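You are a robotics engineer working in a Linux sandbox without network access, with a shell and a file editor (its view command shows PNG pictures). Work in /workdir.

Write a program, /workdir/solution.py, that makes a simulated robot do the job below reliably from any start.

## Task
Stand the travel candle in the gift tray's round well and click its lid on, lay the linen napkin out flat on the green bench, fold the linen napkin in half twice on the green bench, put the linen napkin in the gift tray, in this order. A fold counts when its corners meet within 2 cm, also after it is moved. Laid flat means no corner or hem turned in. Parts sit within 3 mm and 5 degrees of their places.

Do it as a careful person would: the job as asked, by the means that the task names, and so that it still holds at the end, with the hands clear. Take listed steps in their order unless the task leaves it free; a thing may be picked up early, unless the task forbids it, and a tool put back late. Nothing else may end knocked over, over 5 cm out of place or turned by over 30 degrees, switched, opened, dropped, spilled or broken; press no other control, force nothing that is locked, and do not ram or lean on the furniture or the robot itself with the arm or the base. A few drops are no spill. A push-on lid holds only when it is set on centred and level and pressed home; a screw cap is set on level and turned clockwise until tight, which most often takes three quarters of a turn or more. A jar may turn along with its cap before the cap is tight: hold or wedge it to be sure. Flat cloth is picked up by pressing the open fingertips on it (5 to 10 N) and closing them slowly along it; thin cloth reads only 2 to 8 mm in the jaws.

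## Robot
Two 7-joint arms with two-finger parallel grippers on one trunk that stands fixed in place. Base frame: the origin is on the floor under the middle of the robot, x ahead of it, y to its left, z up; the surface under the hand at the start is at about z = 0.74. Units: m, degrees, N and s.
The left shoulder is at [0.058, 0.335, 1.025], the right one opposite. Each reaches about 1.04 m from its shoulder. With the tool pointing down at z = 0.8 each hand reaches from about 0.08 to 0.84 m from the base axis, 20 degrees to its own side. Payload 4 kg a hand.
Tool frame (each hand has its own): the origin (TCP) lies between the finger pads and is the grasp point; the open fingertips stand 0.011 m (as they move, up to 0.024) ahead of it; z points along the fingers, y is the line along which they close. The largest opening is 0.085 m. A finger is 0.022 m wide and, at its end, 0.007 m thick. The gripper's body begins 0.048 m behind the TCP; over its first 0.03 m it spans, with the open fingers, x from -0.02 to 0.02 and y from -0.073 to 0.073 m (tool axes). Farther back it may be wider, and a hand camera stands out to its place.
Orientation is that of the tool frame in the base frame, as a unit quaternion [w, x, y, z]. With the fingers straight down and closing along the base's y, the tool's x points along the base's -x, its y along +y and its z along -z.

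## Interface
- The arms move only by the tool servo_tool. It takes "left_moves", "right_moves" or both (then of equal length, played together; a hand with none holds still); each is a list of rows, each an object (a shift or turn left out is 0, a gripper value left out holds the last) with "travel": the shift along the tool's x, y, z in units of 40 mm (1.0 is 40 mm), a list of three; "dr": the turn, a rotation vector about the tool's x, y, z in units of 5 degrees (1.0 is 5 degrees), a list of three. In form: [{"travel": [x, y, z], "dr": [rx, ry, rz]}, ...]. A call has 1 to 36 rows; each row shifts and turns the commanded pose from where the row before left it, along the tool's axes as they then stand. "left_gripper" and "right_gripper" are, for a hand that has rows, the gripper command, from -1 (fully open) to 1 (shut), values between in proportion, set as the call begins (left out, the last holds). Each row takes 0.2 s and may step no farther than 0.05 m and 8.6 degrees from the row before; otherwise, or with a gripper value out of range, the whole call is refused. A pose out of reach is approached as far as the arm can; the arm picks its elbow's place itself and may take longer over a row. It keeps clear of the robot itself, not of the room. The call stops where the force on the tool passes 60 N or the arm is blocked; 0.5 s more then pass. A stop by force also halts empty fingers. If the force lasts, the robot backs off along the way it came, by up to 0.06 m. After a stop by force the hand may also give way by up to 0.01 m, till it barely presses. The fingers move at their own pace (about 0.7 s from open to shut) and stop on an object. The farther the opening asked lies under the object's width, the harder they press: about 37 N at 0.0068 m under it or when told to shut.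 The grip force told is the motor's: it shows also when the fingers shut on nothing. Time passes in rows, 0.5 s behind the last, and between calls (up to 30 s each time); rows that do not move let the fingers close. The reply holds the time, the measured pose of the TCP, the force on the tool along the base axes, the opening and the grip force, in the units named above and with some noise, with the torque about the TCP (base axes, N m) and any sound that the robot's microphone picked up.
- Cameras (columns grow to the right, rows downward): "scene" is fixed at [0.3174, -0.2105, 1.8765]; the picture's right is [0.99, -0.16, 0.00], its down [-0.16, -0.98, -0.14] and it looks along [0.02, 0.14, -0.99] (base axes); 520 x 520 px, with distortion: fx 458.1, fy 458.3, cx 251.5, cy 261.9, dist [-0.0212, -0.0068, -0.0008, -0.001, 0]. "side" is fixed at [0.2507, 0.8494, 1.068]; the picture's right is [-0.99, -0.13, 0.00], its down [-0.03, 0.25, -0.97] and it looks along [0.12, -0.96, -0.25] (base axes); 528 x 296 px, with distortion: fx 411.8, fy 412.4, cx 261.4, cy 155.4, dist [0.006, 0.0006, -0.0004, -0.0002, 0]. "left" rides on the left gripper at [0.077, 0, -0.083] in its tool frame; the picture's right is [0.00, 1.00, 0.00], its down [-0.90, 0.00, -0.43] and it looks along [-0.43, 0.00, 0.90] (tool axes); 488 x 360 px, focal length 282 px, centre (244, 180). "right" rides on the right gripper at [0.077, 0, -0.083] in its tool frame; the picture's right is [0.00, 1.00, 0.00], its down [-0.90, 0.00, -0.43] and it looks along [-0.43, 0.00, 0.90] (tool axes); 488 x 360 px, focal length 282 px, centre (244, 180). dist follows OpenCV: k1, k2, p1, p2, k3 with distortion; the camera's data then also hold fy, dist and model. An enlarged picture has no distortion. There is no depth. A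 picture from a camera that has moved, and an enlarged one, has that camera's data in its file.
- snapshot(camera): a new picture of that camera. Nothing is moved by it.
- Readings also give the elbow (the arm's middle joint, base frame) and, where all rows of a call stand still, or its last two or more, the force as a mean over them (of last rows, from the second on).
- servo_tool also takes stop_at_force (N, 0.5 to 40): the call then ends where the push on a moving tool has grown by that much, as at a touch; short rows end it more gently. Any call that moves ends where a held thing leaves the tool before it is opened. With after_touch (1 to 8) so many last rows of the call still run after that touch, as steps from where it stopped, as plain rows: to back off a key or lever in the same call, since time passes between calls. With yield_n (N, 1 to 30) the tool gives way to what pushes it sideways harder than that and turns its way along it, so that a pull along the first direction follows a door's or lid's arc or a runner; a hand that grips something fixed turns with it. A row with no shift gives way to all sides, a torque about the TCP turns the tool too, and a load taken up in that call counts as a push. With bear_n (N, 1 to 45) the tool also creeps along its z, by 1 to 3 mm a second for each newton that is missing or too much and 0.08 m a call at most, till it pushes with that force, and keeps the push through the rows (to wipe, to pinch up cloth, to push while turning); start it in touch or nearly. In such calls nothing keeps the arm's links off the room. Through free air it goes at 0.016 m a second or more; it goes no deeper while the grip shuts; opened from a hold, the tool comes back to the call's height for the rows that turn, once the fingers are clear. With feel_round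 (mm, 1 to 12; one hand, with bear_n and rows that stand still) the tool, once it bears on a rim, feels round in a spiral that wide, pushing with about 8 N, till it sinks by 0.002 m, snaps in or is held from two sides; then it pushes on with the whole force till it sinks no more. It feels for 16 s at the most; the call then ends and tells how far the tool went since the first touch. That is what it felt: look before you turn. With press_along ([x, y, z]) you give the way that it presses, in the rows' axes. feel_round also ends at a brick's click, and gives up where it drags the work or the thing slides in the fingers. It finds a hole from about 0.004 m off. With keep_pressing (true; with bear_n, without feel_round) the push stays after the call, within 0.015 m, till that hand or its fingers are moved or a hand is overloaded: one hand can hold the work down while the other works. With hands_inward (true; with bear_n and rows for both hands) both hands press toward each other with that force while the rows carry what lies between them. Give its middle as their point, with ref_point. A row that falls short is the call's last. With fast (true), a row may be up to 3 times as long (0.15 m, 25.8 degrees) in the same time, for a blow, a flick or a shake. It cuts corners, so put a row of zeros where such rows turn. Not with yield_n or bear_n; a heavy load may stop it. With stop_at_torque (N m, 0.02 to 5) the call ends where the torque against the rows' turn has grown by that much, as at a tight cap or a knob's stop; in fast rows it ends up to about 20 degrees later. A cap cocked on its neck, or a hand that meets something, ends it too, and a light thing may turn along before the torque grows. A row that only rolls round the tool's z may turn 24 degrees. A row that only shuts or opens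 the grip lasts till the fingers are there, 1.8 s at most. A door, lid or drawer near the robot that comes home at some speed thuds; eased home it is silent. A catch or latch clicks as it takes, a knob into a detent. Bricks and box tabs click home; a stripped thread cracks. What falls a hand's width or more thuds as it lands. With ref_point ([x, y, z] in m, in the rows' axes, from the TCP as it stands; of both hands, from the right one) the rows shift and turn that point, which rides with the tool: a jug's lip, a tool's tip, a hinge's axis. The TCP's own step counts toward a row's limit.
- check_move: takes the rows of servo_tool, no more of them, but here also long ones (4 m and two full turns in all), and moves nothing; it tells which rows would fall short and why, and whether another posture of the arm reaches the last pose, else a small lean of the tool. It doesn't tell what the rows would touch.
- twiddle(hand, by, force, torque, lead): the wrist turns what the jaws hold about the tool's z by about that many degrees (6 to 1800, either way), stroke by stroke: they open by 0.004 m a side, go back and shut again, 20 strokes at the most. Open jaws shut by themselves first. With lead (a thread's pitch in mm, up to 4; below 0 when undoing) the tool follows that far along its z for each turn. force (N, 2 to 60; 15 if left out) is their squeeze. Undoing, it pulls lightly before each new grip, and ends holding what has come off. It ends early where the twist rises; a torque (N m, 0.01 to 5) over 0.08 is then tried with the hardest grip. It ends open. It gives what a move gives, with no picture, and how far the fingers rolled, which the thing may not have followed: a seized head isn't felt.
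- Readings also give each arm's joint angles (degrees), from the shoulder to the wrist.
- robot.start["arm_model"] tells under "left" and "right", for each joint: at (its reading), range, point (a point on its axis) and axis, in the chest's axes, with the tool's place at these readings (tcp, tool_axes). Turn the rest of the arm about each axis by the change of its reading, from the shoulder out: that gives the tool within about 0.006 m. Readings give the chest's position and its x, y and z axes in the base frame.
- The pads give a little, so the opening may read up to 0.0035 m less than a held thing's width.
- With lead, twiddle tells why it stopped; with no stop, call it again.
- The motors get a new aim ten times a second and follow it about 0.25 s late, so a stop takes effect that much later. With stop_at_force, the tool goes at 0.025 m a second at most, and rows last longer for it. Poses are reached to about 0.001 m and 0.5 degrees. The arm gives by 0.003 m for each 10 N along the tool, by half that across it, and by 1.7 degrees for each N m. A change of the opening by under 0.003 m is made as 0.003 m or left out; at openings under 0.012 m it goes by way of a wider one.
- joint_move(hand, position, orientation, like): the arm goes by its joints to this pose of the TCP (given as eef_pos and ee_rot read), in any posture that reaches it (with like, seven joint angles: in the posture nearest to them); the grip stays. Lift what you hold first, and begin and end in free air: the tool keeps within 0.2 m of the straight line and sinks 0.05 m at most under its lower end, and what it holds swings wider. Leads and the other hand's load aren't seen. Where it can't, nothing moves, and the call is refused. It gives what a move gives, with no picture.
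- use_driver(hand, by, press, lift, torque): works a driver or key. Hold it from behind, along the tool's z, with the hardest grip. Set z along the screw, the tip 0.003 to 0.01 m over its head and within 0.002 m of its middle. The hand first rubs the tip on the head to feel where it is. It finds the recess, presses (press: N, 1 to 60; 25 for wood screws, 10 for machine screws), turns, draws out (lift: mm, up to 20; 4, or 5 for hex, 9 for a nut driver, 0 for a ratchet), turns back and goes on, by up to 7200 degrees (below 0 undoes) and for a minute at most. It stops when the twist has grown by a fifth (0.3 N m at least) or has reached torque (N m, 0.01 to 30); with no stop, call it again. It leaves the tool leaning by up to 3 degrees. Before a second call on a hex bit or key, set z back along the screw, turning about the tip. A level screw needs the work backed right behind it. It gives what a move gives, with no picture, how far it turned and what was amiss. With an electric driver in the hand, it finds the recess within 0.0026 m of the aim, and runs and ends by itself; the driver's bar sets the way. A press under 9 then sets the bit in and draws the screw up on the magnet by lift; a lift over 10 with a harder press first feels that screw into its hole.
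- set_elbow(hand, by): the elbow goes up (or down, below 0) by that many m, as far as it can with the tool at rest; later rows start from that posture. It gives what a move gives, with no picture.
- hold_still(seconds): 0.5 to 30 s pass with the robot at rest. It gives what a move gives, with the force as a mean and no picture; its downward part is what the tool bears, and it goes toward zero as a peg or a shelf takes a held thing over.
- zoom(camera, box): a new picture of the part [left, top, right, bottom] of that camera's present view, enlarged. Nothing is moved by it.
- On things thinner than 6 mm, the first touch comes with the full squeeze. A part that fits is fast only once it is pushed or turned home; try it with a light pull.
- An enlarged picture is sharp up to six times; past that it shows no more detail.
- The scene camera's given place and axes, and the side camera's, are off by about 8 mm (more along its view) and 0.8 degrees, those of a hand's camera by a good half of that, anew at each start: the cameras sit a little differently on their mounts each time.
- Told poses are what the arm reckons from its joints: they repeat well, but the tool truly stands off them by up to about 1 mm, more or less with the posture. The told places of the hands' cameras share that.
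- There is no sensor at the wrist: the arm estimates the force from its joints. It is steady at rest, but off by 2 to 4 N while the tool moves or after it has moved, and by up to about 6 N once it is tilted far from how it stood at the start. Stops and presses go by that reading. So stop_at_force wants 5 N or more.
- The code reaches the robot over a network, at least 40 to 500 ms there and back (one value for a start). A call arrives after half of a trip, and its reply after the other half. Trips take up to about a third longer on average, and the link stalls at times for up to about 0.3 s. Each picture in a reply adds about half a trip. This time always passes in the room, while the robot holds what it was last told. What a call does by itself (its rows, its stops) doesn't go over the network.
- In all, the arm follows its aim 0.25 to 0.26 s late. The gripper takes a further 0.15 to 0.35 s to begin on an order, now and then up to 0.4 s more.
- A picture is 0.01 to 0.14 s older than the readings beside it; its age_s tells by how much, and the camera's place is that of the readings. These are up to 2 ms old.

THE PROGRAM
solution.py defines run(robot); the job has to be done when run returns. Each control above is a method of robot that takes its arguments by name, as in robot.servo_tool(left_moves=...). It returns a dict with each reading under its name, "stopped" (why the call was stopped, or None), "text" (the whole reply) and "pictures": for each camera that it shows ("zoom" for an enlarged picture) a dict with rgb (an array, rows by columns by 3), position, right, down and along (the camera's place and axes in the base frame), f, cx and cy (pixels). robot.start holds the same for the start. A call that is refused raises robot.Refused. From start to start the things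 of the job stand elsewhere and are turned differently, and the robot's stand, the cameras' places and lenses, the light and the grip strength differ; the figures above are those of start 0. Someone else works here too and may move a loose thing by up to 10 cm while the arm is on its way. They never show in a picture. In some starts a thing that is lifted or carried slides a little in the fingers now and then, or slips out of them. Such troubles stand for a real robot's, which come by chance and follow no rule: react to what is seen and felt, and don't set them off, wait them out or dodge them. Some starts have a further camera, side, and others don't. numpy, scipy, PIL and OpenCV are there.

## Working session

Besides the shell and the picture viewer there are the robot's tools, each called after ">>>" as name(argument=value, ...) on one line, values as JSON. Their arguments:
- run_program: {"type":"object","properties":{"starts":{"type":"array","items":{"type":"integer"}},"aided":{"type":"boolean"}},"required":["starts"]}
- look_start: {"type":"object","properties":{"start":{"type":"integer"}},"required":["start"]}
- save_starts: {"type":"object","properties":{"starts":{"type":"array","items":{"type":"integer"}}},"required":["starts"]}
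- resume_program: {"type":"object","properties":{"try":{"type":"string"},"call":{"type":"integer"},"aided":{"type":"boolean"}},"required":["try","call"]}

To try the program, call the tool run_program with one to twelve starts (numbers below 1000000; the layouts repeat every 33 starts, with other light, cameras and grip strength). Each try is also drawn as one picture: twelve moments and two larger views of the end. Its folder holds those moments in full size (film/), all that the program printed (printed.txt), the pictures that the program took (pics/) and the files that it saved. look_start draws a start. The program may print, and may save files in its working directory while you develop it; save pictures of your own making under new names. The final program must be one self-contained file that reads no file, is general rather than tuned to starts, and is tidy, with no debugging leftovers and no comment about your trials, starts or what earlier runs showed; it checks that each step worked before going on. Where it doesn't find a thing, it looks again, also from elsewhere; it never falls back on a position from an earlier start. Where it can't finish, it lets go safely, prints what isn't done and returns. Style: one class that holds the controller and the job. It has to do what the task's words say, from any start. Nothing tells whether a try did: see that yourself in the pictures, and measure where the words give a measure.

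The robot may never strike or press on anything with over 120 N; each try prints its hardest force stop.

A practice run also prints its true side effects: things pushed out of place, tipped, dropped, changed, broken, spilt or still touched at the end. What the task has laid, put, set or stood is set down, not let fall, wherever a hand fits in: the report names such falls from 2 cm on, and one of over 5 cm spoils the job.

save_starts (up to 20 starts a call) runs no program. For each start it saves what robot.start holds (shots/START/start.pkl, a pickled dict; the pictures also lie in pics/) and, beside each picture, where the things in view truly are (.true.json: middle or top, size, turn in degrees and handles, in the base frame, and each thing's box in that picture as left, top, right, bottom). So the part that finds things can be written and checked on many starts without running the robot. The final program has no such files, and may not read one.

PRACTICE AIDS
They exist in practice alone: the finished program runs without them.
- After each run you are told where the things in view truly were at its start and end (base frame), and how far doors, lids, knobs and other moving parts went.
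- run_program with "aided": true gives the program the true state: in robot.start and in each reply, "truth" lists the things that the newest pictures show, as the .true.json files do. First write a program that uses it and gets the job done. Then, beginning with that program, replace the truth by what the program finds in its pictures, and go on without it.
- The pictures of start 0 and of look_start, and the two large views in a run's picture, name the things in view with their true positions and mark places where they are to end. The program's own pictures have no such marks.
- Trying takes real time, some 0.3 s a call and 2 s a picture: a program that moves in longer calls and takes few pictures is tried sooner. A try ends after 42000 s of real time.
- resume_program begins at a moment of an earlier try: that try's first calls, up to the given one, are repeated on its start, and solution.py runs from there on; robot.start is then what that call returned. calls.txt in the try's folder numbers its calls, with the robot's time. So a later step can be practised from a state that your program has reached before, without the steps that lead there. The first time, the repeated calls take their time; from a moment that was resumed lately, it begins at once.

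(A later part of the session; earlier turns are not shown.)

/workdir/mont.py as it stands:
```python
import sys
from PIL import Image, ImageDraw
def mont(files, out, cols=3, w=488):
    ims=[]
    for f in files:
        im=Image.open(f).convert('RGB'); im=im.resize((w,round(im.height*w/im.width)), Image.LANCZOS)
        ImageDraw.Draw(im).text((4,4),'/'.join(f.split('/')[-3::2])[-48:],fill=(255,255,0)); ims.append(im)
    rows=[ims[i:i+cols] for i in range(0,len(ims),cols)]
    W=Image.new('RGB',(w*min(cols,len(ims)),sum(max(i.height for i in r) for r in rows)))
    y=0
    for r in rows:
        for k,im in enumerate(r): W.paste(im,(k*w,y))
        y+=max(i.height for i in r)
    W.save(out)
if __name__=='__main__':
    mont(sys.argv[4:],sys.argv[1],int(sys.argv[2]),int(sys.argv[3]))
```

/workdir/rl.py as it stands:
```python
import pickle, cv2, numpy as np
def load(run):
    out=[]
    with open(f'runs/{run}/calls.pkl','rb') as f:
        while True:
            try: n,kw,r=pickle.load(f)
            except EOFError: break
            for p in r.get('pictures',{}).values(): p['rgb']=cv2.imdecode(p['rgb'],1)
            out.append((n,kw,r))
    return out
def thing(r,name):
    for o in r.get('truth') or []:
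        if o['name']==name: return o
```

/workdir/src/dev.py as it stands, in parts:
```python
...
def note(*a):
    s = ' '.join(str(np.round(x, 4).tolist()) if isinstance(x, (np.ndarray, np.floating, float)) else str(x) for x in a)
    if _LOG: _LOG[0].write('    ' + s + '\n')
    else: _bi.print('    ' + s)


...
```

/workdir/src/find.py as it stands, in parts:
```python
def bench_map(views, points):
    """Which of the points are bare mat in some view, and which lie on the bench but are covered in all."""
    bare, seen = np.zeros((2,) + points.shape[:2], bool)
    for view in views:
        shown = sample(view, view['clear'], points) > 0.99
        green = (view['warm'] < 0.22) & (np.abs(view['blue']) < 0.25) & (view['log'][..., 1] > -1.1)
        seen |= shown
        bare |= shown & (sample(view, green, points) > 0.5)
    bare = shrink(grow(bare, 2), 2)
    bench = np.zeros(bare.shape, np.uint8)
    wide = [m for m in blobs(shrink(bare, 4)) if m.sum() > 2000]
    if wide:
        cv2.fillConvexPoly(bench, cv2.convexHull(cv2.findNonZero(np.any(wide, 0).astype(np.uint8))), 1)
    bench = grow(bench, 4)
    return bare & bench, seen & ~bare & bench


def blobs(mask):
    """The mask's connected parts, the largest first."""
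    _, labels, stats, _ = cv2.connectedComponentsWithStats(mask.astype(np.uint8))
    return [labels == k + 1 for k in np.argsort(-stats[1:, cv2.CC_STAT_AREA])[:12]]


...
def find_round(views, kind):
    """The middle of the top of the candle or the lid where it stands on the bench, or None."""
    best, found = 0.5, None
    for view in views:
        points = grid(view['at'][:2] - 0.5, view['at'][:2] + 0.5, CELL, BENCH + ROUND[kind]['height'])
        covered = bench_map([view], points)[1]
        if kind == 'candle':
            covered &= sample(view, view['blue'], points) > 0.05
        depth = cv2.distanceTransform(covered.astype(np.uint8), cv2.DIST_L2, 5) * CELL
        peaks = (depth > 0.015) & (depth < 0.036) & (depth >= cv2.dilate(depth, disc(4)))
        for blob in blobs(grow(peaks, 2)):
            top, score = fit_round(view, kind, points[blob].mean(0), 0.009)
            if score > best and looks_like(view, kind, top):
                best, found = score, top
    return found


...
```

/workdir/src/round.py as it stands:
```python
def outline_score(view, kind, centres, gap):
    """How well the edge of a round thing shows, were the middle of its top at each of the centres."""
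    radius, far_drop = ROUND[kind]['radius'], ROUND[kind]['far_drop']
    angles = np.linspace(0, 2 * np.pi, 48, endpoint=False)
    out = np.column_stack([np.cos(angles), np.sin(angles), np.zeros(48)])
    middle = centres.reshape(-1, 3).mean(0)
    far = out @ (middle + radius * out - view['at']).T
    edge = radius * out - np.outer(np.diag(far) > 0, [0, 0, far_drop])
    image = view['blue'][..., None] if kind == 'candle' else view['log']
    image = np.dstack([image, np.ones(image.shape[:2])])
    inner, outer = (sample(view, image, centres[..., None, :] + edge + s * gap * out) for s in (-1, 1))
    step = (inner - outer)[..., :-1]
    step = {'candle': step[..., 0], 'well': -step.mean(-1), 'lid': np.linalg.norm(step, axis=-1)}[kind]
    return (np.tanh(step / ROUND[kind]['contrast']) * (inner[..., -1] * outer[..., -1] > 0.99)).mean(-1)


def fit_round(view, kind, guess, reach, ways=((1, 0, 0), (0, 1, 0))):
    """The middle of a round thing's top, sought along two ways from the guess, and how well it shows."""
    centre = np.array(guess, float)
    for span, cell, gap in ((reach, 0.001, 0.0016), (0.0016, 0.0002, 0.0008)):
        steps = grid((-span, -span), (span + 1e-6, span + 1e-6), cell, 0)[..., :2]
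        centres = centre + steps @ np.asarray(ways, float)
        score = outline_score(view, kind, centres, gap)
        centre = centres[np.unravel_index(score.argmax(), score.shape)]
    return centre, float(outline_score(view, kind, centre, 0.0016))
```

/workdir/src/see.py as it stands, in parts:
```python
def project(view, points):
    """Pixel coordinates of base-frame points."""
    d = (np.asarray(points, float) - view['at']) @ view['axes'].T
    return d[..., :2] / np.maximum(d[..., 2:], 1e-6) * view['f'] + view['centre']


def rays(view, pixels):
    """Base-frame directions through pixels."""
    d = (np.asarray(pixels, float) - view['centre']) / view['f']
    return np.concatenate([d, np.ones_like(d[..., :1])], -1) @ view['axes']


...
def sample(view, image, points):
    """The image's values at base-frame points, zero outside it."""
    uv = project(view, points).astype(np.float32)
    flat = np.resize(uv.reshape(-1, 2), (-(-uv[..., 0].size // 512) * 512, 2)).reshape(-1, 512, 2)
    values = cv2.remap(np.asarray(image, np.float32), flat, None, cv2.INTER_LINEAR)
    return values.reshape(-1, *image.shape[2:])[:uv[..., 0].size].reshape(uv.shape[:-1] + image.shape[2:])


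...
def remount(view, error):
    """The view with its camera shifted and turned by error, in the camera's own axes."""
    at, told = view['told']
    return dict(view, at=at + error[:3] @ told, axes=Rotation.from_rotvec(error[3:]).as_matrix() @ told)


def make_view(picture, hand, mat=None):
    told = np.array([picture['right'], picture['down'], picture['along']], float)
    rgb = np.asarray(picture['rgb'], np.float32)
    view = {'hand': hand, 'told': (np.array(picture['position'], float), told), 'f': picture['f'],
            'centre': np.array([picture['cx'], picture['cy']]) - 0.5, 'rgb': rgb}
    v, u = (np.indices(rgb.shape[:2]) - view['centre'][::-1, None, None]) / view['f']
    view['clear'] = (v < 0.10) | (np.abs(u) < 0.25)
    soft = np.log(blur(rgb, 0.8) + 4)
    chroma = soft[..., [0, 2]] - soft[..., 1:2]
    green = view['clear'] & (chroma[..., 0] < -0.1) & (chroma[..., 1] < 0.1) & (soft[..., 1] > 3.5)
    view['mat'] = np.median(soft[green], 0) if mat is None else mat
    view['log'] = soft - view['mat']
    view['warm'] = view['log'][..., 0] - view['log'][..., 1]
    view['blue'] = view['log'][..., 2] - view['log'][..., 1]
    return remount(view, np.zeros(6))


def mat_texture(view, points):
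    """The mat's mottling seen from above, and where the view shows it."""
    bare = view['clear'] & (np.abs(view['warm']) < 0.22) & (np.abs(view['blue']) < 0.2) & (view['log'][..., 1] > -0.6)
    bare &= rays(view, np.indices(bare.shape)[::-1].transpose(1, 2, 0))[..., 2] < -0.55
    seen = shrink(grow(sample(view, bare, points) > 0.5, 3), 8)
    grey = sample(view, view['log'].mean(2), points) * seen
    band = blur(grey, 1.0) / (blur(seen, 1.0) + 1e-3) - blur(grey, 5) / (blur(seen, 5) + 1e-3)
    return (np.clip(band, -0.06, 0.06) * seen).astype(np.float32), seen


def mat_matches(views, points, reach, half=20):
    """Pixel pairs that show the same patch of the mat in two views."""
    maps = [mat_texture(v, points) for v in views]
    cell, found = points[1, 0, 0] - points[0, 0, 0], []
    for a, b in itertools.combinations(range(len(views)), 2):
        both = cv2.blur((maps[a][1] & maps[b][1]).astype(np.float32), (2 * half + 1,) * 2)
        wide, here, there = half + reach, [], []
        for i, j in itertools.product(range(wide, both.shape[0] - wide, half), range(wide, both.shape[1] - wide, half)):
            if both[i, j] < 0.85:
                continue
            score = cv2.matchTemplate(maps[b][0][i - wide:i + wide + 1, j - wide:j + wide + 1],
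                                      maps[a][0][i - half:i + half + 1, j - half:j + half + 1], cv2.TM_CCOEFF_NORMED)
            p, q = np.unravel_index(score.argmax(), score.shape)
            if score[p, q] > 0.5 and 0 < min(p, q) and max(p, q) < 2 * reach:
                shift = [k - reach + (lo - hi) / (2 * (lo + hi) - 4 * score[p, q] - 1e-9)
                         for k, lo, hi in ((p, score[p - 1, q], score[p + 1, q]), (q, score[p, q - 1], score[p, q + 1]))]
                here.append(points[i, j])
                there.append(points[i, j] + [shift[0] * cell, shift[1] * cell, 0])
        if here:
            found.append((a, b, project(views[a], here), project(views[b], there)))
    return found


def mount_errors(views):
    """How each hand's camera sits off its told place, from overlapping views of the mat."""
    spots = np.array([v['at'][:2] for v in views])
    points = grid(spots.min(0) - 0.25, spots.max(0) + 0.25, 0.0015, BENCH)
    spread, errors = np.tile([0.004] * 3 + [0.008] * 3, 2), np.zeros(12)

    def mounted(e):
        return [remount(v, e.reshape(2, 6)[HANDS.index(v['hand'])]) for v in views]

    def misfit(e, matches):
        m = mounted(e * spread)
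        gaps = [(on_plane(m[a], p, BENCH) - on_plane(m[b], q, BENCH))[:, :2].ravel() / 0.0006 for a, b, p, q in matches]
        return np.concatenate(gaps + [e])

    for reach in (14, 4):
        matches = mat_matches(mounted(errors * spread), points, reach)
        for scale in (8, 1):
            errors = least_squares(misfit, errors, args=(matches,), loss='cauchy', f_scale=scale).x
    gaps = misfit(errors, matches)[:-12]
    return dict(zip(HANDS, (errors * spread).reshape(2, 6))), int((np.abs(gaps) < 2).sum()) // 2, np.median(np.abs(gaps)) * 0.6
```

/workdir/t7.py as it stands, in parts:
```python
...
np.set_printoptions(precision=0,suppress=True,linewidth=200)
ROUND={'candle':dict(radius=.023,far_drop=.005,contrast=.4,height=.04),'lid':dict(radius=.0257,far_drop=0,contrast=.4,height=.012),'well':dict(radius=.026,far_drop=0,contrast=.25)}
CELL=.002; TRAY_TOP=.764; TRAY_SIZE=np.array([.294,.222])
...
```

```bash
cd /workdir; mkdir -p old; mv t[1-9].py old/; cat > src/a_head.py <<'E'
"""Packs the gift tray: candle into its well, lid clicked on, napkin spread, folded twice and laid in.

Everything is found with the two hand cameras. A pose is the 6-vector (x, y, z, yaw, lean x, lean y):
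at yaw 0 the fingers point down and close along the base's y, with the camera on the robot's side.
"""
import itertools
import math

import cv2
import numpy as np
from scipy.optimize import least_squares
from scipy.spatial.transform import Rotation

HANDS = ('left', 'right')
SIDE = {'left': 1, 'right': -1}
SHOULDER = {'left': np.array([0.058, 0.335, 1.025]), 'right': np.array([0.058, -0.335, 1.025])}
WRIST_REACH, WRIST_TO_TCP = 0.71, 0.309
FINGERS_DOWN = np.diag([-1.0, 1.0, -1.0])
WIDEST = 0.085

BENCH = 0.74
CELL = 0.002
TRAY_SIZE = np.array([0.294, 0.222])
TRAY_TOP, TRAY_FLOOR, WELL_FLOOR = 0.764, 0.745, 0.748
WELL_OFFSET, COMPARTMENT_OFFSET = 0.111, -0.033
LID_SEATED = 0.790
# Round things: the edge that the camera follows and, for those that are handled, their size and
# how high over their foot the fingertips take them.
ROUND = {
    'candle': {'radius': 0.023, 'far_drop': 0.005, 'contrast': 0.4, 'width': 0.049, 'height': 0.040, 'tips': 0.0225},
    'lid': {'radius': 0.0257, 'far_drop': 0.0, 'contrast': 0.4, 'width': 0.054, 'height': 0.012, 'tips': 0.0015},
    'well': {'radius': 0.026, 'far_drop': 0.0, 'contrast': 0.25},
}


# ---------------------------------------------------------------------------------- geometry

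def length(v):
    return float(np.linalg.norm(v))


def unit(v):
    return np.asarray(v, float) / max(length(v), 1e-9)


def heading(v):
    return math.degrees(math.atan2(v[1], v[0]))


def toward(angle):
    return np.array([math.cos(math.radians(angle)), math.sin(math.radians(angle))])


def pose(xy, z, yaw, lean=(0.0, 0.0)):
    return np.array([xy[0], xy[1], z, yaw, lean[0], lean[1]], float)


def shifted(p, xy=(0.0, 0.0), z=0.0):
    return p + pose(xy, z, 0)


def axes(p):
    """The tool's axes at a pose, as columns."""
    lean = Rotation.from_rotvec([p[5], -p[4], 0.0], degrees=True)
    return (lean * Rotation.from_euler('z', p[3], degrees=True)).as_matrix() @ FINGERS_DOWN


def reaching(hand, xy, z, yaw):
    """The pose at this place, leaning outward no more than the arm needs to get there."""
    out = np.asarray(xy[:2]) - SHOULDER[hand][:2]
    for lean in range(0, 46):
        wrist = [length(out), z - SHOULDER[hand][2]] - WRIST_TO_TCP * toward(lean - 90)
        if length(wrist) < WRIST_REACH:
            break
    return pose(xy, z, yaw, lean * unit(out))


def elbow_up(hand, p):
    """Joint angles near those of the elbow-up posture at a pose."""
    azimuth = SIDE[hand] * heading(p[:2] - SHOULDER[hand][:2])
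    return [-azimuth - 10, 25, -15, 95, 8, 65, (azimuth - SIDE[hand] * p[3]) % 360 - 180]


def tip_ahead(width):
    """How far the fingertips stand ahead of the TCP at an opening."""
    return float(np.interp(width, [0.0, 0.03, 0.05, 0.06, WIDEST], [0.0245, 0.0235, 0.0205, 0.0185, 0.011]))


def grid(low, high, cell, z):
    x, y = np.meshgrid(np.arange(low[0], high[0], cell), np.arange(low[1], high[1], cell), indexing='ij')
    return np.stack([x, y, np.full_like(x, z)], -1)


def grid_around(middle, span, cell, z):
    return grid(np.asarray(middle[:2]) - span, np.asarray(middle[:2]) + span + cell / 2, cell, z)


E
cat > src/b_see.py <<'E'
# ------------------------------------------------------------------------ pictures and masks

def blur(image, sigma):
    return cv2.GaussianBlur(np.asarray(image, np.float32), (0, 0), sigma)


def disc(radius):
    return cv2.getStructuringElement(cv2.MORPH_ELLIPSE, (2 * int(radius) + 1,) * 2)


def shrink(mask, radius):
    return cv2.erode(mask.astype(np.uint8), disc(radius)) > 0


def grow(mask, radius):
    return cv2.dilate(mask.astype(np.uint8), disc(radius)) > 0


def depth(mask):
    """How many cells deep each cell lies in the mask."""
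    return cv2.distanceTransform(mask.astype(np.uint8), cv2.DIST_L2, 5)


def blobs(mask):
    """The mask's connected parts, the largest first."""
    _, labels, stats, _ = cv2.connectedComponentsWithStats(mask.astype(np.uint8))
    return [labels == k + 1 for k in np.argsort(-stats[1:, cv2.CC_STAT_AREA])[:12]]


def make_view(picture, hand, mat=None):
    """A hand camera's picture with its geometry, and its colours relative to the bench's green mat."""
    told = np.array([picture['right'], picture['down'], picture['along']], float)
    view = {'hand': hand, 'told': (np.array(picture['position'], float), told), 'f': picture['f'],
            'centre': np.array([picture['cx'], picture['cy']]) - 0.5}
    soft = np.log(blur(picture['rgb'], 0.8) + 4)
    v, u = (np.indices(soft.shape[:2]) - view['centre'][::-1, None, None]) / view['f']
    view['clear'] = (v < 0.10) | (np.abs(u) < 0.25)
    if mat is None:
        green = (soft[..., 0] < soft[..., 1] - 0.1) & (soft[..., 2] < soft[..., 1] + 0.1) & (soft[..., 1] > 3.5)
        mat = np.median(soft[green & view['clear']], 0)
    log = soft - mat
    view.update(mat=mat, log=log, warm=log[..., 0] - log[..., 1], blue=log[..., 2] - log[..., 1])
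    return remount(view, np.zeros(6))


def remount(view, error):
    """The view with its camera shifted and turned by error, in the camera's own axes."""
    at, told = view['told']
    return dict(view, at=at + error[:3] @ told, axes=Rotation.from_rotvec(error[3:]).as_matrix() @ told)


def project(view, points):
    """Pixel coordinates of base-frame points."""
    d = (np.asarray(points, float) - view['at']) @ view['axes'].T
    return d[..., :2] / np.maximum(d[..., 2:], 1e-6) * view['f'] + view['centre']


def rays(view, pixels):
    """Base-frame directions through pixels."""
    d = (np.asarray(pixels, float) - view['centre']) / view['f']
    return np.concatenate([d, np.ones_like(d[..., :1])], -1) @ view['axes']


def on_plane(view, pixels, z):
    d = rays(view, pixels)
    return view['at'] + d * ((z - view['at'][2]) / d[..., 2:])


def sample(view, image, points):
    """The image's values at base-frame points, zero outside it."""
    uv = np.clip(project(view, points), -9, 9999).astype(np.float32)
    count = uv[..., 0].size
    rows = np.resize(uv.reshape(-1, 2), (-(-count // 512) * 512, 2)).reshape(-1, 512, 2)
    values = cv2.remap(np.asarray(image, np.float32), rows, None, cv2.INTER_LINEAR)
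    return values.reshape(-1, *image.shape[2:])[:count].reshape(uv.shape[:-1] + image.shape[2:])


# ------------------------------------------------------------------------ camera calibration

def mat_texture(view, points):
    """The mat's mottling seen from above, and where the view shows it."""
    bare = view['clear'] & (np.abs(view['warm']) < 0.22) & (np.abs(view['blue']) < 0.2) & (view['log'][..., 1] > -0.6)
    bare &= rays(view, np.indices(bare.shape)[::-1].transpose(1, 2, 0))[..., 2] < -0.55
    seen = shrink(grow(sample(view, bare, points) > 0.5, 3), 8)
    grey = sample(view, view['log'].mean(2), points) * seen
    band = blur(grey, 1.0) / (blur(seen, 1.0) + 1e-3) - blur(grey, 5) / (blur(seen, 5) + 1e-3)
    return (np.clip(band, -0.06, 0.06) * seen).astype(np.float32), seen


def mat_matches(views, points, reach, half=20):
    """Pixel pairs that show the same patch of the mat in two views."""
    maps = [mat_texture(v, points) for v in views]
    cell, wide, found = points[1, 0, 0] - points[0, 0, 0], half + reach, []
    for a, b in itertools.combinations(range(len(views)), 2):
        both = cv2.blur((maps[a][1] & maps[b][1]).astype(np.float32), (2 * half + 1,) * 2)
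        here, there = [], []
        for i, j in itertools.product(*(range(wide, n - wide, half) for n in both.shape)):
            if both[i, j] < 0.85:
                continue
            area = maps[b][0][i - wide:i + wide + 1, j - wide:j + wide + 1]
            patch = maps[a][0][i - half:i + half + 1, j - half:j + half + 1]
            score = cv2.matchTemplate(area, patch, cv2.TM_CCOEFF_NORMED)
            p, q = np.unravel_index(score.argmax(), score.shape)
            if score[p, q] > 0.5 and 0 < min(p, q) and max(p, q) < 2 * reach:
                low, high = score[[p - 1, p], [q, q - 1]], score[[p + 1, p], [q, q + 1]]
                shift = np.array([p, q]) - reach + (low - high) / (2 * (low + high) - 4 * score[p, q] - 1e-9)
                here.append(points[i, j])
                there.append(points[i, j] + np.append(shift * cell, 0))
        if here:
            found.append((a, b, project(views[a], here), project(views[b], there)))
    return found


def mount_errors(views):
    """How each hand's camera sits off its told place, from overlapping views of the mat."""
    spots = np.array([v['at'][:2] for v in views])
    points = grid(spots.min(0) - 0.25, spots.max(0) + 0.25, 0.0015, BENCH)
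    spread, errors = np.tile([0.004] * 3 + [0.008] * 3, 2), np.zeros(12)

    def mounted(e):
        return [remount(v, (e * spread).reshape(2, 6)[HANDS.index(v['hand'])]) for v in views]

    def misfit(e, matches):
        m = mounted(e)
        gaps = [on_plane(m[a], p, BENCH) - on_plane(m[b], q, BENCH) for a, b, p, q in matches]
        return np.concatenate([g[:, :2].ravel() / 0.0006 for g in gaps] + [e])

    for reach in (14, 4):
        matches = mat_matches(mounted(errors), points, reach)
        for scale in (8, 1):
            errors = least_squares(misfit, errors, args=(matches,), loss='cauchy', f_scale=scale).x
    return dict(zip(HANDS, (errors * spread).reshape(2, 6)))


# ------------------------------------------------------------ finding tray, candle and lid

def bench_map(views, points):
    """Which of the points are bare mat in some view, and which lie on the bench but are covered in all."""
    bare, seen = np.zeros((2,) + points.shape[:2], bool)
    for view in views:
        green = (view['warm'] < 0.2) & (np.abs(view['blue']) < 0.22) & (view['log'][..., 1] > -1.1)
        shown, green = np.moveaxis(sample(view, np.dstack([view['clear'], green]), points), -1, 0)
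        seen |= shown > 0.99
        bare |= (shown > 0.99) & (green > 0.5)
    bare = shrink(grow(bare, 2), 2)
    bench = np.zeros(bare.shape, np.uint8)
    wide = [m for m in blobs(shrink(bare, 4)) if m.sum() > 2000]
    if wide:
        cv2.fillConvexPoly(bench, cv2.convexHull(cv2.findNonZero(np.any(wide, 0).astype(np.uint8))), 1)
    bench = grow(bench, 4)
    return bare & bench, seen & ~bare & bench


def outline_score(view, kind, centres, gap):
    """How well the edge of a round thing shows, were the middle of its top at each of the centres."""
    shape = ROUND[kind]
    out = np.array([np.append(toward(a), 0) for a in np.arange(0, 360, 7.5)])
    far = (out * (centres.reshape(-1, 3).mean(0) + shape['radius'] * out - view['at'])).sum(1) > 0
    edge = shape['radius'] * out - np.outer(far, [0, 0, shape['far_drop']])
    image = np.dstack([view['blue'] if kind == 'candle' else view['log'], np.ones(view['blue'].shape)])
    inner, outer = (sample(view, image, centres[..., None, :] + edge + s * gap * out) for s in (-1, 1))
    step = (inner - outer)[..., :-1]
    step = {'candle': step[..., 0], 'well': -step.mean(-1), 'lid': np.linalg.norm(step, axis=-1)}[kind]
    return (np.tanh(step / shape['contrast']) * (inner[..., -1] * outer[..., -1] > 0.99)).mean(-1)


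def fit_round(view, kind, guess, reach, ways=((1, 0, 0), (0, 1, 0))):
    """The middle of a round thing's top, sought along two ways from the guess, and how well it shows."""
    centre = np.array(guess, float)
    for span, cell, gap in ((reach, 0.001, 0.0016), (0.0016, 0.0002, 0.0008)):
        centres = centre + grid_around((0, 0), span, cell, 0)[..., :2] @ np.asarray(ways, float)
        score = outline_score(view, kind, centres, gap)
        centre = centres[np.unravel_index(score.argmax(), score.shape)]
    return centre, float(outline_score(view, kind, centre, 0.0016))


def has_colour(view, kind):
    """The pixels that have the pink of the wax or the gold of the lid."""
    if kind == 'candle':
        return (view['warm'] > 0.42) & (view['blue'] > 0.16)
    return (view['warm'] > 0.22) & (view['blue'] < -0.2)


def spot_round(view, kind, guess, reach):
    """The middle of the top of the candle, lid or well near the guess, or None."""
    top, score = fit_round(view, kind, guess, reach)
    if kind == 'well':
        return top if score > 0.3 else None
    patch = grid_around((0, 0), 0.03, 0.001, 0)
    radius, colour = np.linalg.norm(patch, axis=-1), sample(view, has_colour(view, kind), top + patch)
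    alone = kind == 'lid' or colour[radius > 0.027].mean() < 0.12
    return top if score > 0.3 and colour[radius < 0.017].mean() > 0.85 and alone else None


def find_round(view, kind):
    """The middle of the top of the candle or the lid where it stands on the bench, or None."""
    points = grid_around(view['at'], 0.5, CELL, BENCH + ROUND[kind]['height'])
    deep = depth(bench_map([view], points)[1] & (sample(view, has_colour(view, kind), points) > 0.5)) * CELL
    peaks = (deep > 0.014) & (deep < 0.034) & (deep >= cv2.dilate(deep, disc(15)))
    tops = [spot_round(view, kind, points[blob].mean(0), 0.008) for blob in blobs(grow(peaks, 2))]
    return max((t for t in tops if t is not None), key=lambda t: outline_score(view, kind, t, 0.0016), default=None)


def find_tray(view):
    """The middle of the wood that shows on the bench and, if that is the whole tray, its long axis."""
    points = grid_around(view['at'], 0.6, CELL, TRAY_TOP)
    covered = bench_map([view], points)[1]
    wood = sample(view, (view['warm'] > 0.25) & (view['blue'] < -0.06), points) > 0.5
    for blob in blobs(shrink(covered, 5)):
        if (blob & wood).sum() > max(0.6 * blob.sum(), 0.004 / CELL ** 2):
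            box = cv2.minAreaRect((points[grow(blob, 5)][:, :2] * 1000).astype(np.float32))
            corners = cv2.boxPoints(box).astype(float) / 1000
            short, long = sorted(np.diff(corners[:3], axis=0), key=length)
            whole = np.abs([length(long), length(short)] - TRAY_SIZE).max() < 0.025
            return corners.mean(0), unit(long) if whole else None
    return None, None


E
cat > lib.py <<'E'
import time,pickle,json,glob,sys,os
for f in ('a_head','b_see','c_cloth'):
    if os.path.exists(f'/workdir/src/{f}.py'): exec(open(f'/workdir/src/{f}.py').read())
from rl import *
np.set_printoptions(precision=3,suppress=True,linewidth=200)
def TT(s): return {o['name']:o for o in json.load(open(f'/workdir/shots/{s%33}/pics/000_scene.true.json'))['things'] if 'top' in o or o['name']!='gift tray'}
E
cat > t1.py <<'E'
from lib import *
def test(tag,V,T):
    s=tag
    for kind,nm in (('candle','travel candle'),('lid','travel candle lid')):
        for v in V:
            p=find_round(v,kind); c=np.array(T[nm]['centre'])
            uv=project(v,c); vis=20<uv[0]<468 and 20<uv[1]<200
            s+=f" {kind[0]}{v['hand'][0]}:"+(('MISS' if vis else '-') if p is None else ('%d'%(np.linalg.norm((p-c)[:2])*1000) if np.linalg.norm((p-c)[:2])<.015 else 'WRONG'+str(np.round(p*100))))
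    for v in V:
        m,a=find_tray(v)
        s+=' tray '+('None' if m is None else str(np.round((m-np.array(T['gift tray']['top'][:2])+[.033,0])*1000))+('' if a is None else '%.0f'%heading(a)))
    return s
for run in pickle.load(open('cal005.pkl','rb')):
    C=load(run); V=[make_view(C[k][2]['pictures'][h],h) for k,h in ((2,'left'),(3,'right'))]
    t=time.time(); print(test(run,V,TT(int(run[9:])%33)),round(time.time()-t,1))
for s in range(40):
    d=pickle.load(open(f'shots/{s}/start.pkl','rb'))
    r=test(str(s),[make_view(d['pictures'][h],h) for h in HANDS],TT(s))
    if 'MISS' in r or 'WRONG' in r or 'None tray' not in r: print(r)
E
python t1.py
```

```text
005_start1 cl:- cr:- ll:7 lr:- tray None tray [-11.  41.] 0.4
005_start10 cl:1 cr:- ll:2 lr:1 tray None tray [-99.  37.] 0.3
005_start15 cl:4 cr:- ll:5 lr:5 tray None tray [-44.  51.] 0.4
005_start17 cl:- cr:- ll:7 lr:- tray None tray [ 6. -1.]0 0.4
005_start2 cl:1 cr:- ll:2 lr:- tray None tray [-22.  36.] 0.4
005_start20 cl:4 cr:9 ll:5 lr:- tray None tray [-50.  30.] 0.4
005_start21 cl:5 cr:- ll:7 lr:8 tray None tray [4. 7.]0 0.4
005_start26 cl:4 cr:- ll:6 lr:- tray None tray [ 4. -1.]0 0.4
005_start40 cl:2 cr:- ll:0 lr:- tray None tray [-4.  3.]0 0.4
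005_start45 cl:4 cr:- ll:2 lr:- tray None tray [-0.  2.]0 0.4
005_start49 cl:3 cr:- ll:3 lr:1 tray None tray [-126.    1.] 0.4
005_start63 cl:6 cr:5 ll:5 lr:- tray None tray [-9. 10.]0 0.4
6 cl:7 cr:MISS ll:1 lr:- tray None tray [-33.  30.]
19 cl:2 cr:3 ll:MISS lr:- tray None tray None
25 cl:6 cr:- ll:MISS lr:- tray None tray [96. 76.]
36 cl:2 cr:7 ll:MISS lr:- tray None tray [-31.  28.]
```

```bash
cd /workdir; ls src; cat > t2.py <<'E'
from lib import *
ims=[]
for s in (19,25,36):
    d=pickle.load(open(f'shots/{s}/start.pkl','rb')); T=TT(s)
    v=make_view(d['pictures']['left'],'left'); c=np.array(T['travel candle lid']['centre'])+[0,0,.006]
    top,score=fit_round(v,'lid',c,0.012)
    patch = grid_around((0, 0), 0.012, 0.001, 0)
    print(s,project(v,c),score,np.median(sample(v,np.dstack([v['warm'],v['blue'],v['log'][...,1]]),top+patch).reshape(-1,3),0))
E
python t2.py; python mont.py v/m.png 3 488 shots/19/pics/000_left.png shots/25/pics/000_left.png shots/36/pics/000_left.png
```

```text
a_head.py
b_see.py
base0.py
core0.py
dev.py
e2.py
find.py
round.py
see.py
19 [242.423  48.765] 0.9969250559806824 [ 0.312 -0.23   0.868]
25 [260.901  33.197] 0.9994021058082581 [ 0.26  -0.164  0.926]
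36 [179.858  31.83 ] 0.9995933175086975 [ 0.257 -0.219  0.896]
```

View /workdir/v/m.png

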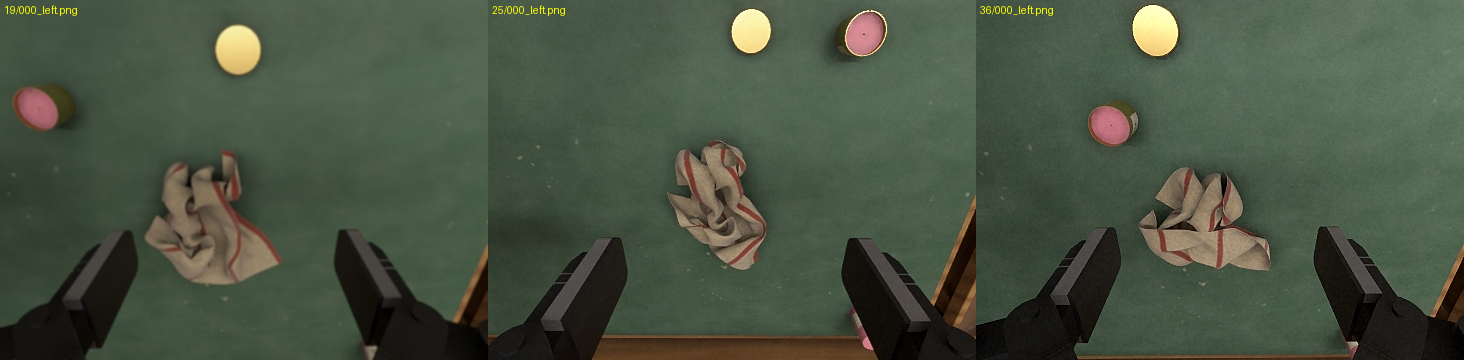

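```bash
cd /workdir; mv src/{base0,core0,e2,find,round,see}.py old/; python - <<'E'
s=open('src/b_see.py').read()
s=s.replace("""    return (view['warm'] > 0.22) & (view['blue'] < -0.2)
""","""    light = view['log'][..., 1]
    return (view['warm'] > 0.22) & (view['blue'] < np.interp(light, [0.5, 0.8], [-0.2, -0.1])) | (light > 0.8)
""").replace("the gold of the lid.","the gold, or glare, of the lid.")
open('src/b_see.py','w').write(s)
E
cat > src/d_job.py <<'E'
# ---------------------------------------------------------------------- controller and job

class GiftPacker:
    """Moves the two arms and does the job step by step; a step that can't be done raises RuntimeError."""

    def __init__(self, robot):
        self.robot, self.now = robot, robot.start
        self.mat = dict.fromkeys(HANDS)
        self.mount = dict.fromkeys(HANDS, np.zeros(6))
        self.front = self.well = self.compartment = self.tray_axis = None
        self.clicked = False

    # ------------------------------------------------------------------------------ moving

    def at(self, hand):
        """The hand's measured pose."""
        position, (w, x, y, z) = self.now[hand + '_eef_pos'], self.now[hand + '_ee_rot']
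        tool = Rotation.from_quat([x, y, z, w]).as_matrix()
        lean = unit(tool[:2, 2]) * math.degrees(math.atan2(length(tool[:2, 2]), -tool[2, 2]))
        yaw = -heading((axes(pose(position, 0, 0, lean)).T @ tool)[:2, 0])
        return pose(position, position[2], SIDE[hand] * ((SIDE[hand] * yaw + 45) % 360 - 45), lean)

    def width(self, hand):
        return self.now[hand + '_width']

    def is_at(self, hand, p):
        miss = self.at(hand) - p
        return length(miss[:3]) < 0.004 and abs((miss[3] + 180) % 360 - 180) + length(miss[4:]) < 4

    def move(self, paths, step=0.048, turn=8.3, width=None, rows=1, **options):
        """Takes the hands together through their waypoints, and tells what stopped them, if anything."""
        ways = [np.vstack([self.at(hand), path]) for hand, path in paths.items()]
        ways = np.array([np.pad(w, ((0, max(map(len, ways)) - len(w)), (0, 0)), 'edge') for w in ways])
        legs = np.diff(ways, axis=1)
        need = np.maximum(np.linalg.norm(legs[..., :3], axis=2) / step,
                          (np.abs(legs[..., 3]) + np.linalg.norm(legs[..., 4:], axis=2)) / turn).max(0)
        knots = np.append(0, np.cumsum(need + 1e-6))
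        count, moves = max(rows, math.ceil(knots[-1] - 1e-3)), {}
        for hand, way in zip(paths, ways):
            way = np.column_stack([np.interp(np.linspace(0, knots[-1], count + 1), knots, c) for c in way.T])
            moves[hand] = [{'travel': (axes(a).T @ (b - a)[:3] / 0.04).tolist(),
                            'dr': (Rotation.from_matrix(axes(a).T @ axes(b)).as_rotvec(degrees=True) / 5).tolist()}
                           for a, b in zip(way, way[1:])]
            if width is not None:
                options[hand + '_gripper'] = float(np.clip(1 - 2 * width / WIDEST, -1, 1))
        for k in range(0, count, 36):
            self.now = self.robot.servo_tool(**{h + '_moves': m[k:k + 36] for h, m in moves.items()}, **options)
            self.clicked |= 'snap' in self.now['text'] or 'click' in self.now['text']
            if self.now['stopped']:
                return self.now['stopped']
        return None

    def hold(self, hands, rows=1, **options):
        return self.move({hand: self.at(hand) for hand in hands}, rows=rows, **options)

    def swing(self, hand, p):
        """Moves by the joints into the elbow-up posture, where the arm finds a way."""
        x, y, z, w = Rotation.from_matrix(axes(p)).as_quat()
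        try:
            self.now = self.robot.joint_move(hand=hand, position=p[:3].tolist(), orientation=[w, x, y, z],
                                             like=elbow_up(hand, p))
        except self.robot.Refused:
            self.move({hand: p})

    def go(self, targets, width=None):
        """Takes empty hands to their poses through free air, over everything on the bench."""
        def path(hand, p):
            here = self.at(hand)
            if length((p - here)[:2]) < 0.07:
                return [p] * 3
            return [shifted(q, z=max(0, FREE_AIR - q[2])) for q in (here, p)] + [p]

        self.move({hand: path(hand, p) for hand, p in targets.items()}, 0.07, 18, width, fast=True)
        for hand, p in targets.items():
            if not self.is_at(hand, p):
                self.move({hand: shifted(self.at(hand), z=max(0.0, FREE_AIR + 0.05 - self.at(hand)[2]))})
                self.swing(hand, shifted(p, z=max(0.0, FREE_AIR + 0.05 - p[2])))
                self.move({hand: p}, width=width)
            if not self.is_at(hand, p):
                raise RuntimeError(f'the {hand} hand does not get to {p[:3].round(2)}')

    def rest_pose(self, hand):
        return pose((0.36, SIDE[hand] * 0.3), 1.05, SIDE[hand] * 15)

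    # ----------------------------------------------------------------------------- looking

    def look(self, hand):
        picture = self.robot.snapshot(camera=hand)['pictures'][hand]
        view = remount(make_view(picture, hand, self.mat[hand]), self.mount[hand])
        self.mat[hand] = view['mat']
        return view

    def calibrate(self):
        """Finds the bench's front edge and how the cameras sit on the hands, from views of the mat."""
        for hand in reversed(HANDS):
            self.swing(hand, pose((0.36, SIDE[hand] * 0.22), 1.1, SIDE[hand] * 10))
        views = [self.look(hand) for hand in HANDS]
        points = grid((0.1, -0.3), (1.0, 0.3), CELL, BENCH)
        bare = bench_map(views, points)[0].mean(1) > 0.3
        if not bare.any():
            raise RuntimeError('the green bench is not in view')
        self.front = points[bare.argmax(), 0, 0]
        x = min(self.front + 0.2, 0.58)
        for yaw, z in ((190, 0.92), (100, 0.92), (10, 0.9), (10, 1.0)):
            self.go({hand: pose((x, SIDE[hand] * 0.23), z, SIDE[hand] * yaw) for hand in HANDS}, WIDEST)
            views += [self.look(hand) for hand in HANDS]
        self.mount = mount_errors(views)

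    def survey(self, finder):
        """Looks over the bench from one place after another till finder, given a view, finds something."""
        for ahead, aside, z in ((0.05, 0.25, 1.1), (0.0, 0.4, 1.05), (0.15, 0.15, 1.05), (0.2, 0.35, 1.0)):
            self.go({h: reaching(h, (max(self.front + ahead, 0.3), SIDE[h] * min(aside, 0.3 + 0.1 * SIDE[h])), z, SIDE[h] * 15)
                     for h in HANDS}, WIDEST)
            for hand in HANDS:
                found = finder(self.look(hand))
                if found is not None:
                    return found
        return None

    def inspect(self, hand, kind, guess, yaw):
        """Looks closely at a round thing from just above, and gives the middle of its top or None."""
        target = reaching(hand, guess[:2] + 0.05 * toward(yaw), max(guess[2] + 0.07, 0.845), yaw)
        self.go({hand: target})
        return spot_round(self.look(hand), kind, guess, 0.014)

    def locate_tray(self):
        """Finds the tray's well and compartment."""
        middle = self.survey(lambda view: find_tray(view)[0] if view['hand'] == 'right' else None)
        for back in (0.12, 0.15, 0.09, 0.18):
            if middle is None:
                break
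            self.go({'right': reaching('right', middle - [back, 0], 1.08, -25)})
            view = self.look('right')
            middle, axis = find_tray(view)
            if axis is None:
                continue
            ends = [np.append(middle + way * WELL_OFFSET, TRAY_TOP) for way in (axis, -axis)]
            well = max((fit_round(view, 'well', end, 0.012) for end in ends), key=lambda fit: fit[1])[0]
            self.tray_axis = axis * np.sign((well[:2] - middle) @ axis)
            self.well, self.compartment = well, middle + COMPARTMENT_OFFSET * self.tray_axis
            return
        raise RuntimeError('the gift tray is not found')

    # ---------------------------------------------------------------------- candle and lid

    def room_map(self, view):
        """Points of the bench and how far each lies from the nearest thing on it that the view shows."""
        points = grid((self.front, -0.7), (self.front + 0.6, 0.75), 2 * CELL, BENCH + 0.01)
        return points[..., :2], depth(~shrink(bench_map([view], points)[1], 1)) * 2 * CELL

    def roomy_yaw(self, hand, top, view):
        """The yaw at which the open fingers have most room beside a part."""
        points, room = self.room_map(view)

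        def cost(turn):
            fingers = [top[:2] + reach * toward(SIDE[hand] * turn + 90) for reach in (-0.06, 0.06)]
            return turn / 8000 - min(0.02, *(room.flat[np.linalg.norm(points - f, axis=2).argmin()] for f in fingers))

        return SIDE[hand] * min(range(20, 171, 15), key=cost)

    def route(self, start, end, view):
        """A point to pass on the way from start to end so as to keep off what lies between."""
        points, room = self.room_map(view)
        room[np.minimum(np.linalg.norm(points - start, axis=2), np.linalg.norm(points - end, axis=2)) < 0.05] = 1
        room[points[..., 1] < self.well[1] + TRAY_SIZE[1]] = 1

        def cost(via):
            way = np.concatenate([np.linspace(start, via, 25), np.linspace(via, end, 25)])
            cells = np.clip((way - points[0, 0]) / (2 * CELL), 0, np.array(room.shape) - 1).astype(int)
            crowded = np.clip(0.05 - room[tuple(cells.T)], 0, None)
            return np.linalg.norm(np.diff(way, axis=0), axis=1) @ (1 + 200 * crowded[1:])

        vias = grid((self.front + 0.03, min(start[1], end[1])), (max(start[0], end[0]) + 0.02, max(start[1], end[1]) + 0.02), 0.02, 0)
        return min([(start + end) / 2, *vias[..., :2].reshape(-1, 2)], key=cost)

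    def pick(self, hand, kind, guess, yaw):
        """Grips the candle or lid by its sides, and gives where the camera sees it in the hand, or None."""
        shape = ROUND[kind]
        self.go({hand: reaching(hand, guess, FREE_AIR, yaw)}, 0.076)
        top = self.inspect(hand, kind, guess, yaw)
        if top is None:
            return None
        grip = reaching(hand, top, top[2] - shape['height'] + shape['tips'] + tip_ahead(shape['width']), yaw)
        self.move({hand: shifted(grip, z=top[2] + 0.035 - grip[2])})
        self.move({hand: grip}, 0.005, stop_at_force=12)
        between = spot_round(self.look(hand), kind, top, 0.008)
        if self.is_at(hand, grip) and between is not None and length(between - top) < 0.005:
            self.hold([hand], width=shape['width'] - 0.008)
            if abs(self.width(hand) - shape['width']) < 0.004:
                return self.in_hand(hand, kind, axes(grip).T @ (top - grip[:3]))
        self.let_go(hand)
        return None

    def in_hand(self, hand, kind, expected):
        """Where the camera sees the top of the held part, in the tool's axes."""
        p = self.at(hand)
        guess = p[:3] + axes(p) @ [expected[0], 0, expected[2]]
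        return axes(p).T @ (fit_round(self.look(hand), kind, guess, 0.012, axes(p).T[[0, 2]])[0] - p[:3])

    def let_go(self, hand):
        for _ in range(2):
            if self.width(hand) < 0.07:
                self.hold([hand], width=0.076)
        self.move({hand: shifted(self.at(hand), z=max(0.0, FREE_AIR - self.at(hand)[2]))})

    def holds(self, hand, kind):
        return abs(self.width(hand) - ROUND[kind]['width']) < 0.004 and self.now[hand + '_grasp_force'] > 5

    def transfer(self, hand, kind, top, view, end, floor):
        """Carries the candle or lid low over the bench and sets its foot on the floor at end."""
        shape, yaw = ROUND[kind], self.roomy_yaw(hand, top, view)
        seen = self.pick(hand, kind, top, yaw)
        if seen is None:
            return False
        start, into_tray = self.at(hand), floor > BENCH
        foot = start[2] - (top[2] - shape['height'])
        low, high = max(TRAY_TOP, start[2] - foot) + 0.008 + foot, max(TRAY_TOP, floor) + 0.012 + foot
        via = self.route(start[:2], end, view)
        last_yaw = SIDE[hand] * 30
        way = [pose(start, low, yaw, start[4:]), pose(via, low, yaw)]
        if into_tray:
            beyond = end + 0.06 * toward(last_yaw)
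            way += [pose(end + 0.12 * unit(via - end), low, last_yaw), pose(end + 0.07 * unit(via - end), high + 0.008, last_yaw),
                    pose(beyond, max(high + 0.008, 0.835), last_yaw)]
        else:
            way += [pose(end, low, last_yaw)]
        self.move({hand: way}, 0.035)
        if self.holds(hand, kind) and self.is_at(hand, way[-1]) and into_tray:
            seat, level = ('well', TRAY_TOP) if kind == 'candle' else ('candle', WELL_FLOOR + ROUND['candle']['height'])
            end = spot_round(self.look(hand), seat, np.append(end, level), 0.012)
        if end is None or not self.holds(hand, kind) or not self.is_at(hand, way[-1]):
            if self.holds(hand, kind):
                self.move({hand: way[-2::-1]}, 0.035)
                self.move({hand: shifted(start, z=-0.004)}, 0.004, stop_at_force=6)
            self.let_go(hand)
            return False
        slid = axes(self.at(hand)) @ (self.in_hand(hand, kind, seen) - seen)
        note('slid', slid, 'end', end)
        down = pose(end[:2] - slid[:2], floor + foot - slid[2], last_yaw)
        self.move({hand: [shifted(down, z=self.at(hand)[2] - down[2]), shifted(down, z=high - floor - foot)]}, 0.03)
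        self.move({hand: shifted(down, z=-0.008)}, 0.003, stop_at_force=7)
        if into_tray and kind == 'candle' and self.at(hand)[2] > down[2] + 0.007 and self.holds(hand, kind):
            self.hold([hand], 3, bear_n=10, feel_round=5)
        self.let_go(hand)
        return True

    def relay_spot(self, view):
        """A bare place near the bench's front that both hands reach."""
        points, room = self.room_map(view)
        far = np.max([np.linalg.norm(points - SHOULDER[hand][:2], axis=2) for hand in HANDS], 0)
        inside = np.minimum(points[..., 0] - self.front, points[..., 1] - self.well[1] - TRAY_SIZE[1] / 2)
        score = np.minimum(np.minimum(room, inside), 0.09) - 0.1 * far - (far > 0.65)
        return points.reshape(-1, 2)[score.argmax()]

    def bring(self, kind, floor):
        """Finds the candle or lid on the bench and takes it to the well, by way of the left hand if need be."""
        def finder(view):
            top = find_round(view, kind)
            return None if top is None or length((top - self.well)[:2]) < 0.04 else (top, view)

        for _ in range(8):
            found = self.survey(finder)
            if found is None:
                break
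            top, view = found
            if length((top - SHOULDER['right'])[:2]) > 0.66:
                self.transfer('left', kind, top, view, self.relay_spot(view), BENCH)
                continue
            self.go({'left': pose((0.3, 0.5), 1.05, 40)})
            if self.transfer('right', kind, top, view, self.well[:2], floor):
                return
        raise RuntimeError(f'the {kind} does not get to the well')

    def stand_candle(self):
        self.bring('candle', WELL_FLOOR)
        top = self.inspect('right', 'candle', np.append(self.well[:2], WELL_FLOOR + ROUND['candle']['height']), -30)
        note('candle at', top, 'well', self.well)
        if top is None or length((top - self.well)[:2]) > 0.006:
            raise RuntimeError('the candle does not stand in the well')
        self.well[:2] = top[:2]

    def close_candle(self):
        self.clicked = False
        self.bring('lid', LID_SEATED - ROUND['lid']['height'])
        top = self.inspect('right', 'lid', np.append(self.well[:2], LID_SEATED), -30)
        note('lid at', top, 'well', self.well)
        if top is None or length((top - self.well)[:2]) > 0.005:
            raise RuntimeError('the lid does not lie on the candle')
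        seated = pose(self.well, LID_SEATED + tip_ahead(0), -30)
        self.go({'right': shifted(seated, z=0.025)}, 0)
        self.hold(['right'], width=0)
        self.move({'right': shifted(seated, z=-0.005)}, 0.003, stop_at_force=8)
        self.hold(['right'], 8, bear_n=45)
        home = self.clicked or self.at('right')[2] < seated[2] - 0.0003
        self.move({'right': shifted(seated, z=0.05)})
        if not home:
            raise RuntimeError('the lid does not click on')

E
cat > src/x_run.py <<'E'

def run(robot):
    job = GiftPacker(robot)
    job.calibrate()
    note('mount', job.mount, 'front', job.front)
    job.locate_tray()
    note('well', job.well, job.compartment, job.tray_axis)
    job.stand_candle()
    job.close_candle()
    job.go({h: job.rest_pose(h) for h in HANDS}, WIDEST)
    job.look('left'); job.look('right')
E
sed -i 's/^BENCH = 0.74$/BENCH = 0.74\nFREE_AIR = 0.86/' src/a_head.py
cat src/a_head.py src/b_see.py src/d_job.py src/x_run.py src/dev.py > solution.py; python -m pyflakes solution.py 2>/dev/null; python -c "import ast;ast.parse(open('solution.py').read())"; python t1.py | tail -5
```

```text
005_start40 cl:2 cr:- ll:0 lr:- tray None tray [-4.  3.]0 0.5
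005_start45 cl:4 cr:- ll:2 lr:- tray None tray [-0.  2.]0 0.5
005_start49 cl:3 cr:- ll:3 lr:1 tray None tray [-126.    1.] 0.5
005_start63 cl:6 cr:5 ll:5 lr:- tray None tray [-9. 10.]0 0.5
6 cl:7 cr:MISS ll:1 lr:- tray None tray [-33.  30.]
```

```bash
cd /workdir; python - <<'E'
s=open('src/d_job.py').read()
s=s.replace("""        for back in (0.12, 0.15, 0.09, 0.18):
            if middle is None:
                break
            self.go({'right': reaching('right', middle - [back, 0], 1.08, -25)})
""","""        for z in (1.1, 1.12, 1.15, 1.08):
            if middle is None:
                break
            self.go({'right': reaching('right', middle + [0, 0.015], z, -90)})
""").replace("last_yaw = SIDE[hand] * 30","last_yaw = SIDE[hand] * 60").replace("]), -30)","]), -60)").replace("LID_SEATED), -30)","LID_SEATED), -60)").replace("tip_ahead(0), -30)","tip_ahead(0), -60)")
open('src/d_job.py','w').write(s)
E
cat > build.sh <<'E'
#!/bin/bash
# build.sh [extra...] : development build
cd /workdir; cat src/a_head.py src/b_see.py $(ls src/c_cloth.py 2>/dev/null) src/d_job.py $(ls src/e_job.py 2>/dev/null) ${1:-src/x_run.py} src/dev.py > solution.py; python -c "import ast;ast.parse(open('solution.py').read())"
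E
chmod +x build.sh; ./build.sh; grep -n "\-30" src/d_job.py
```

```text
(no output)
```

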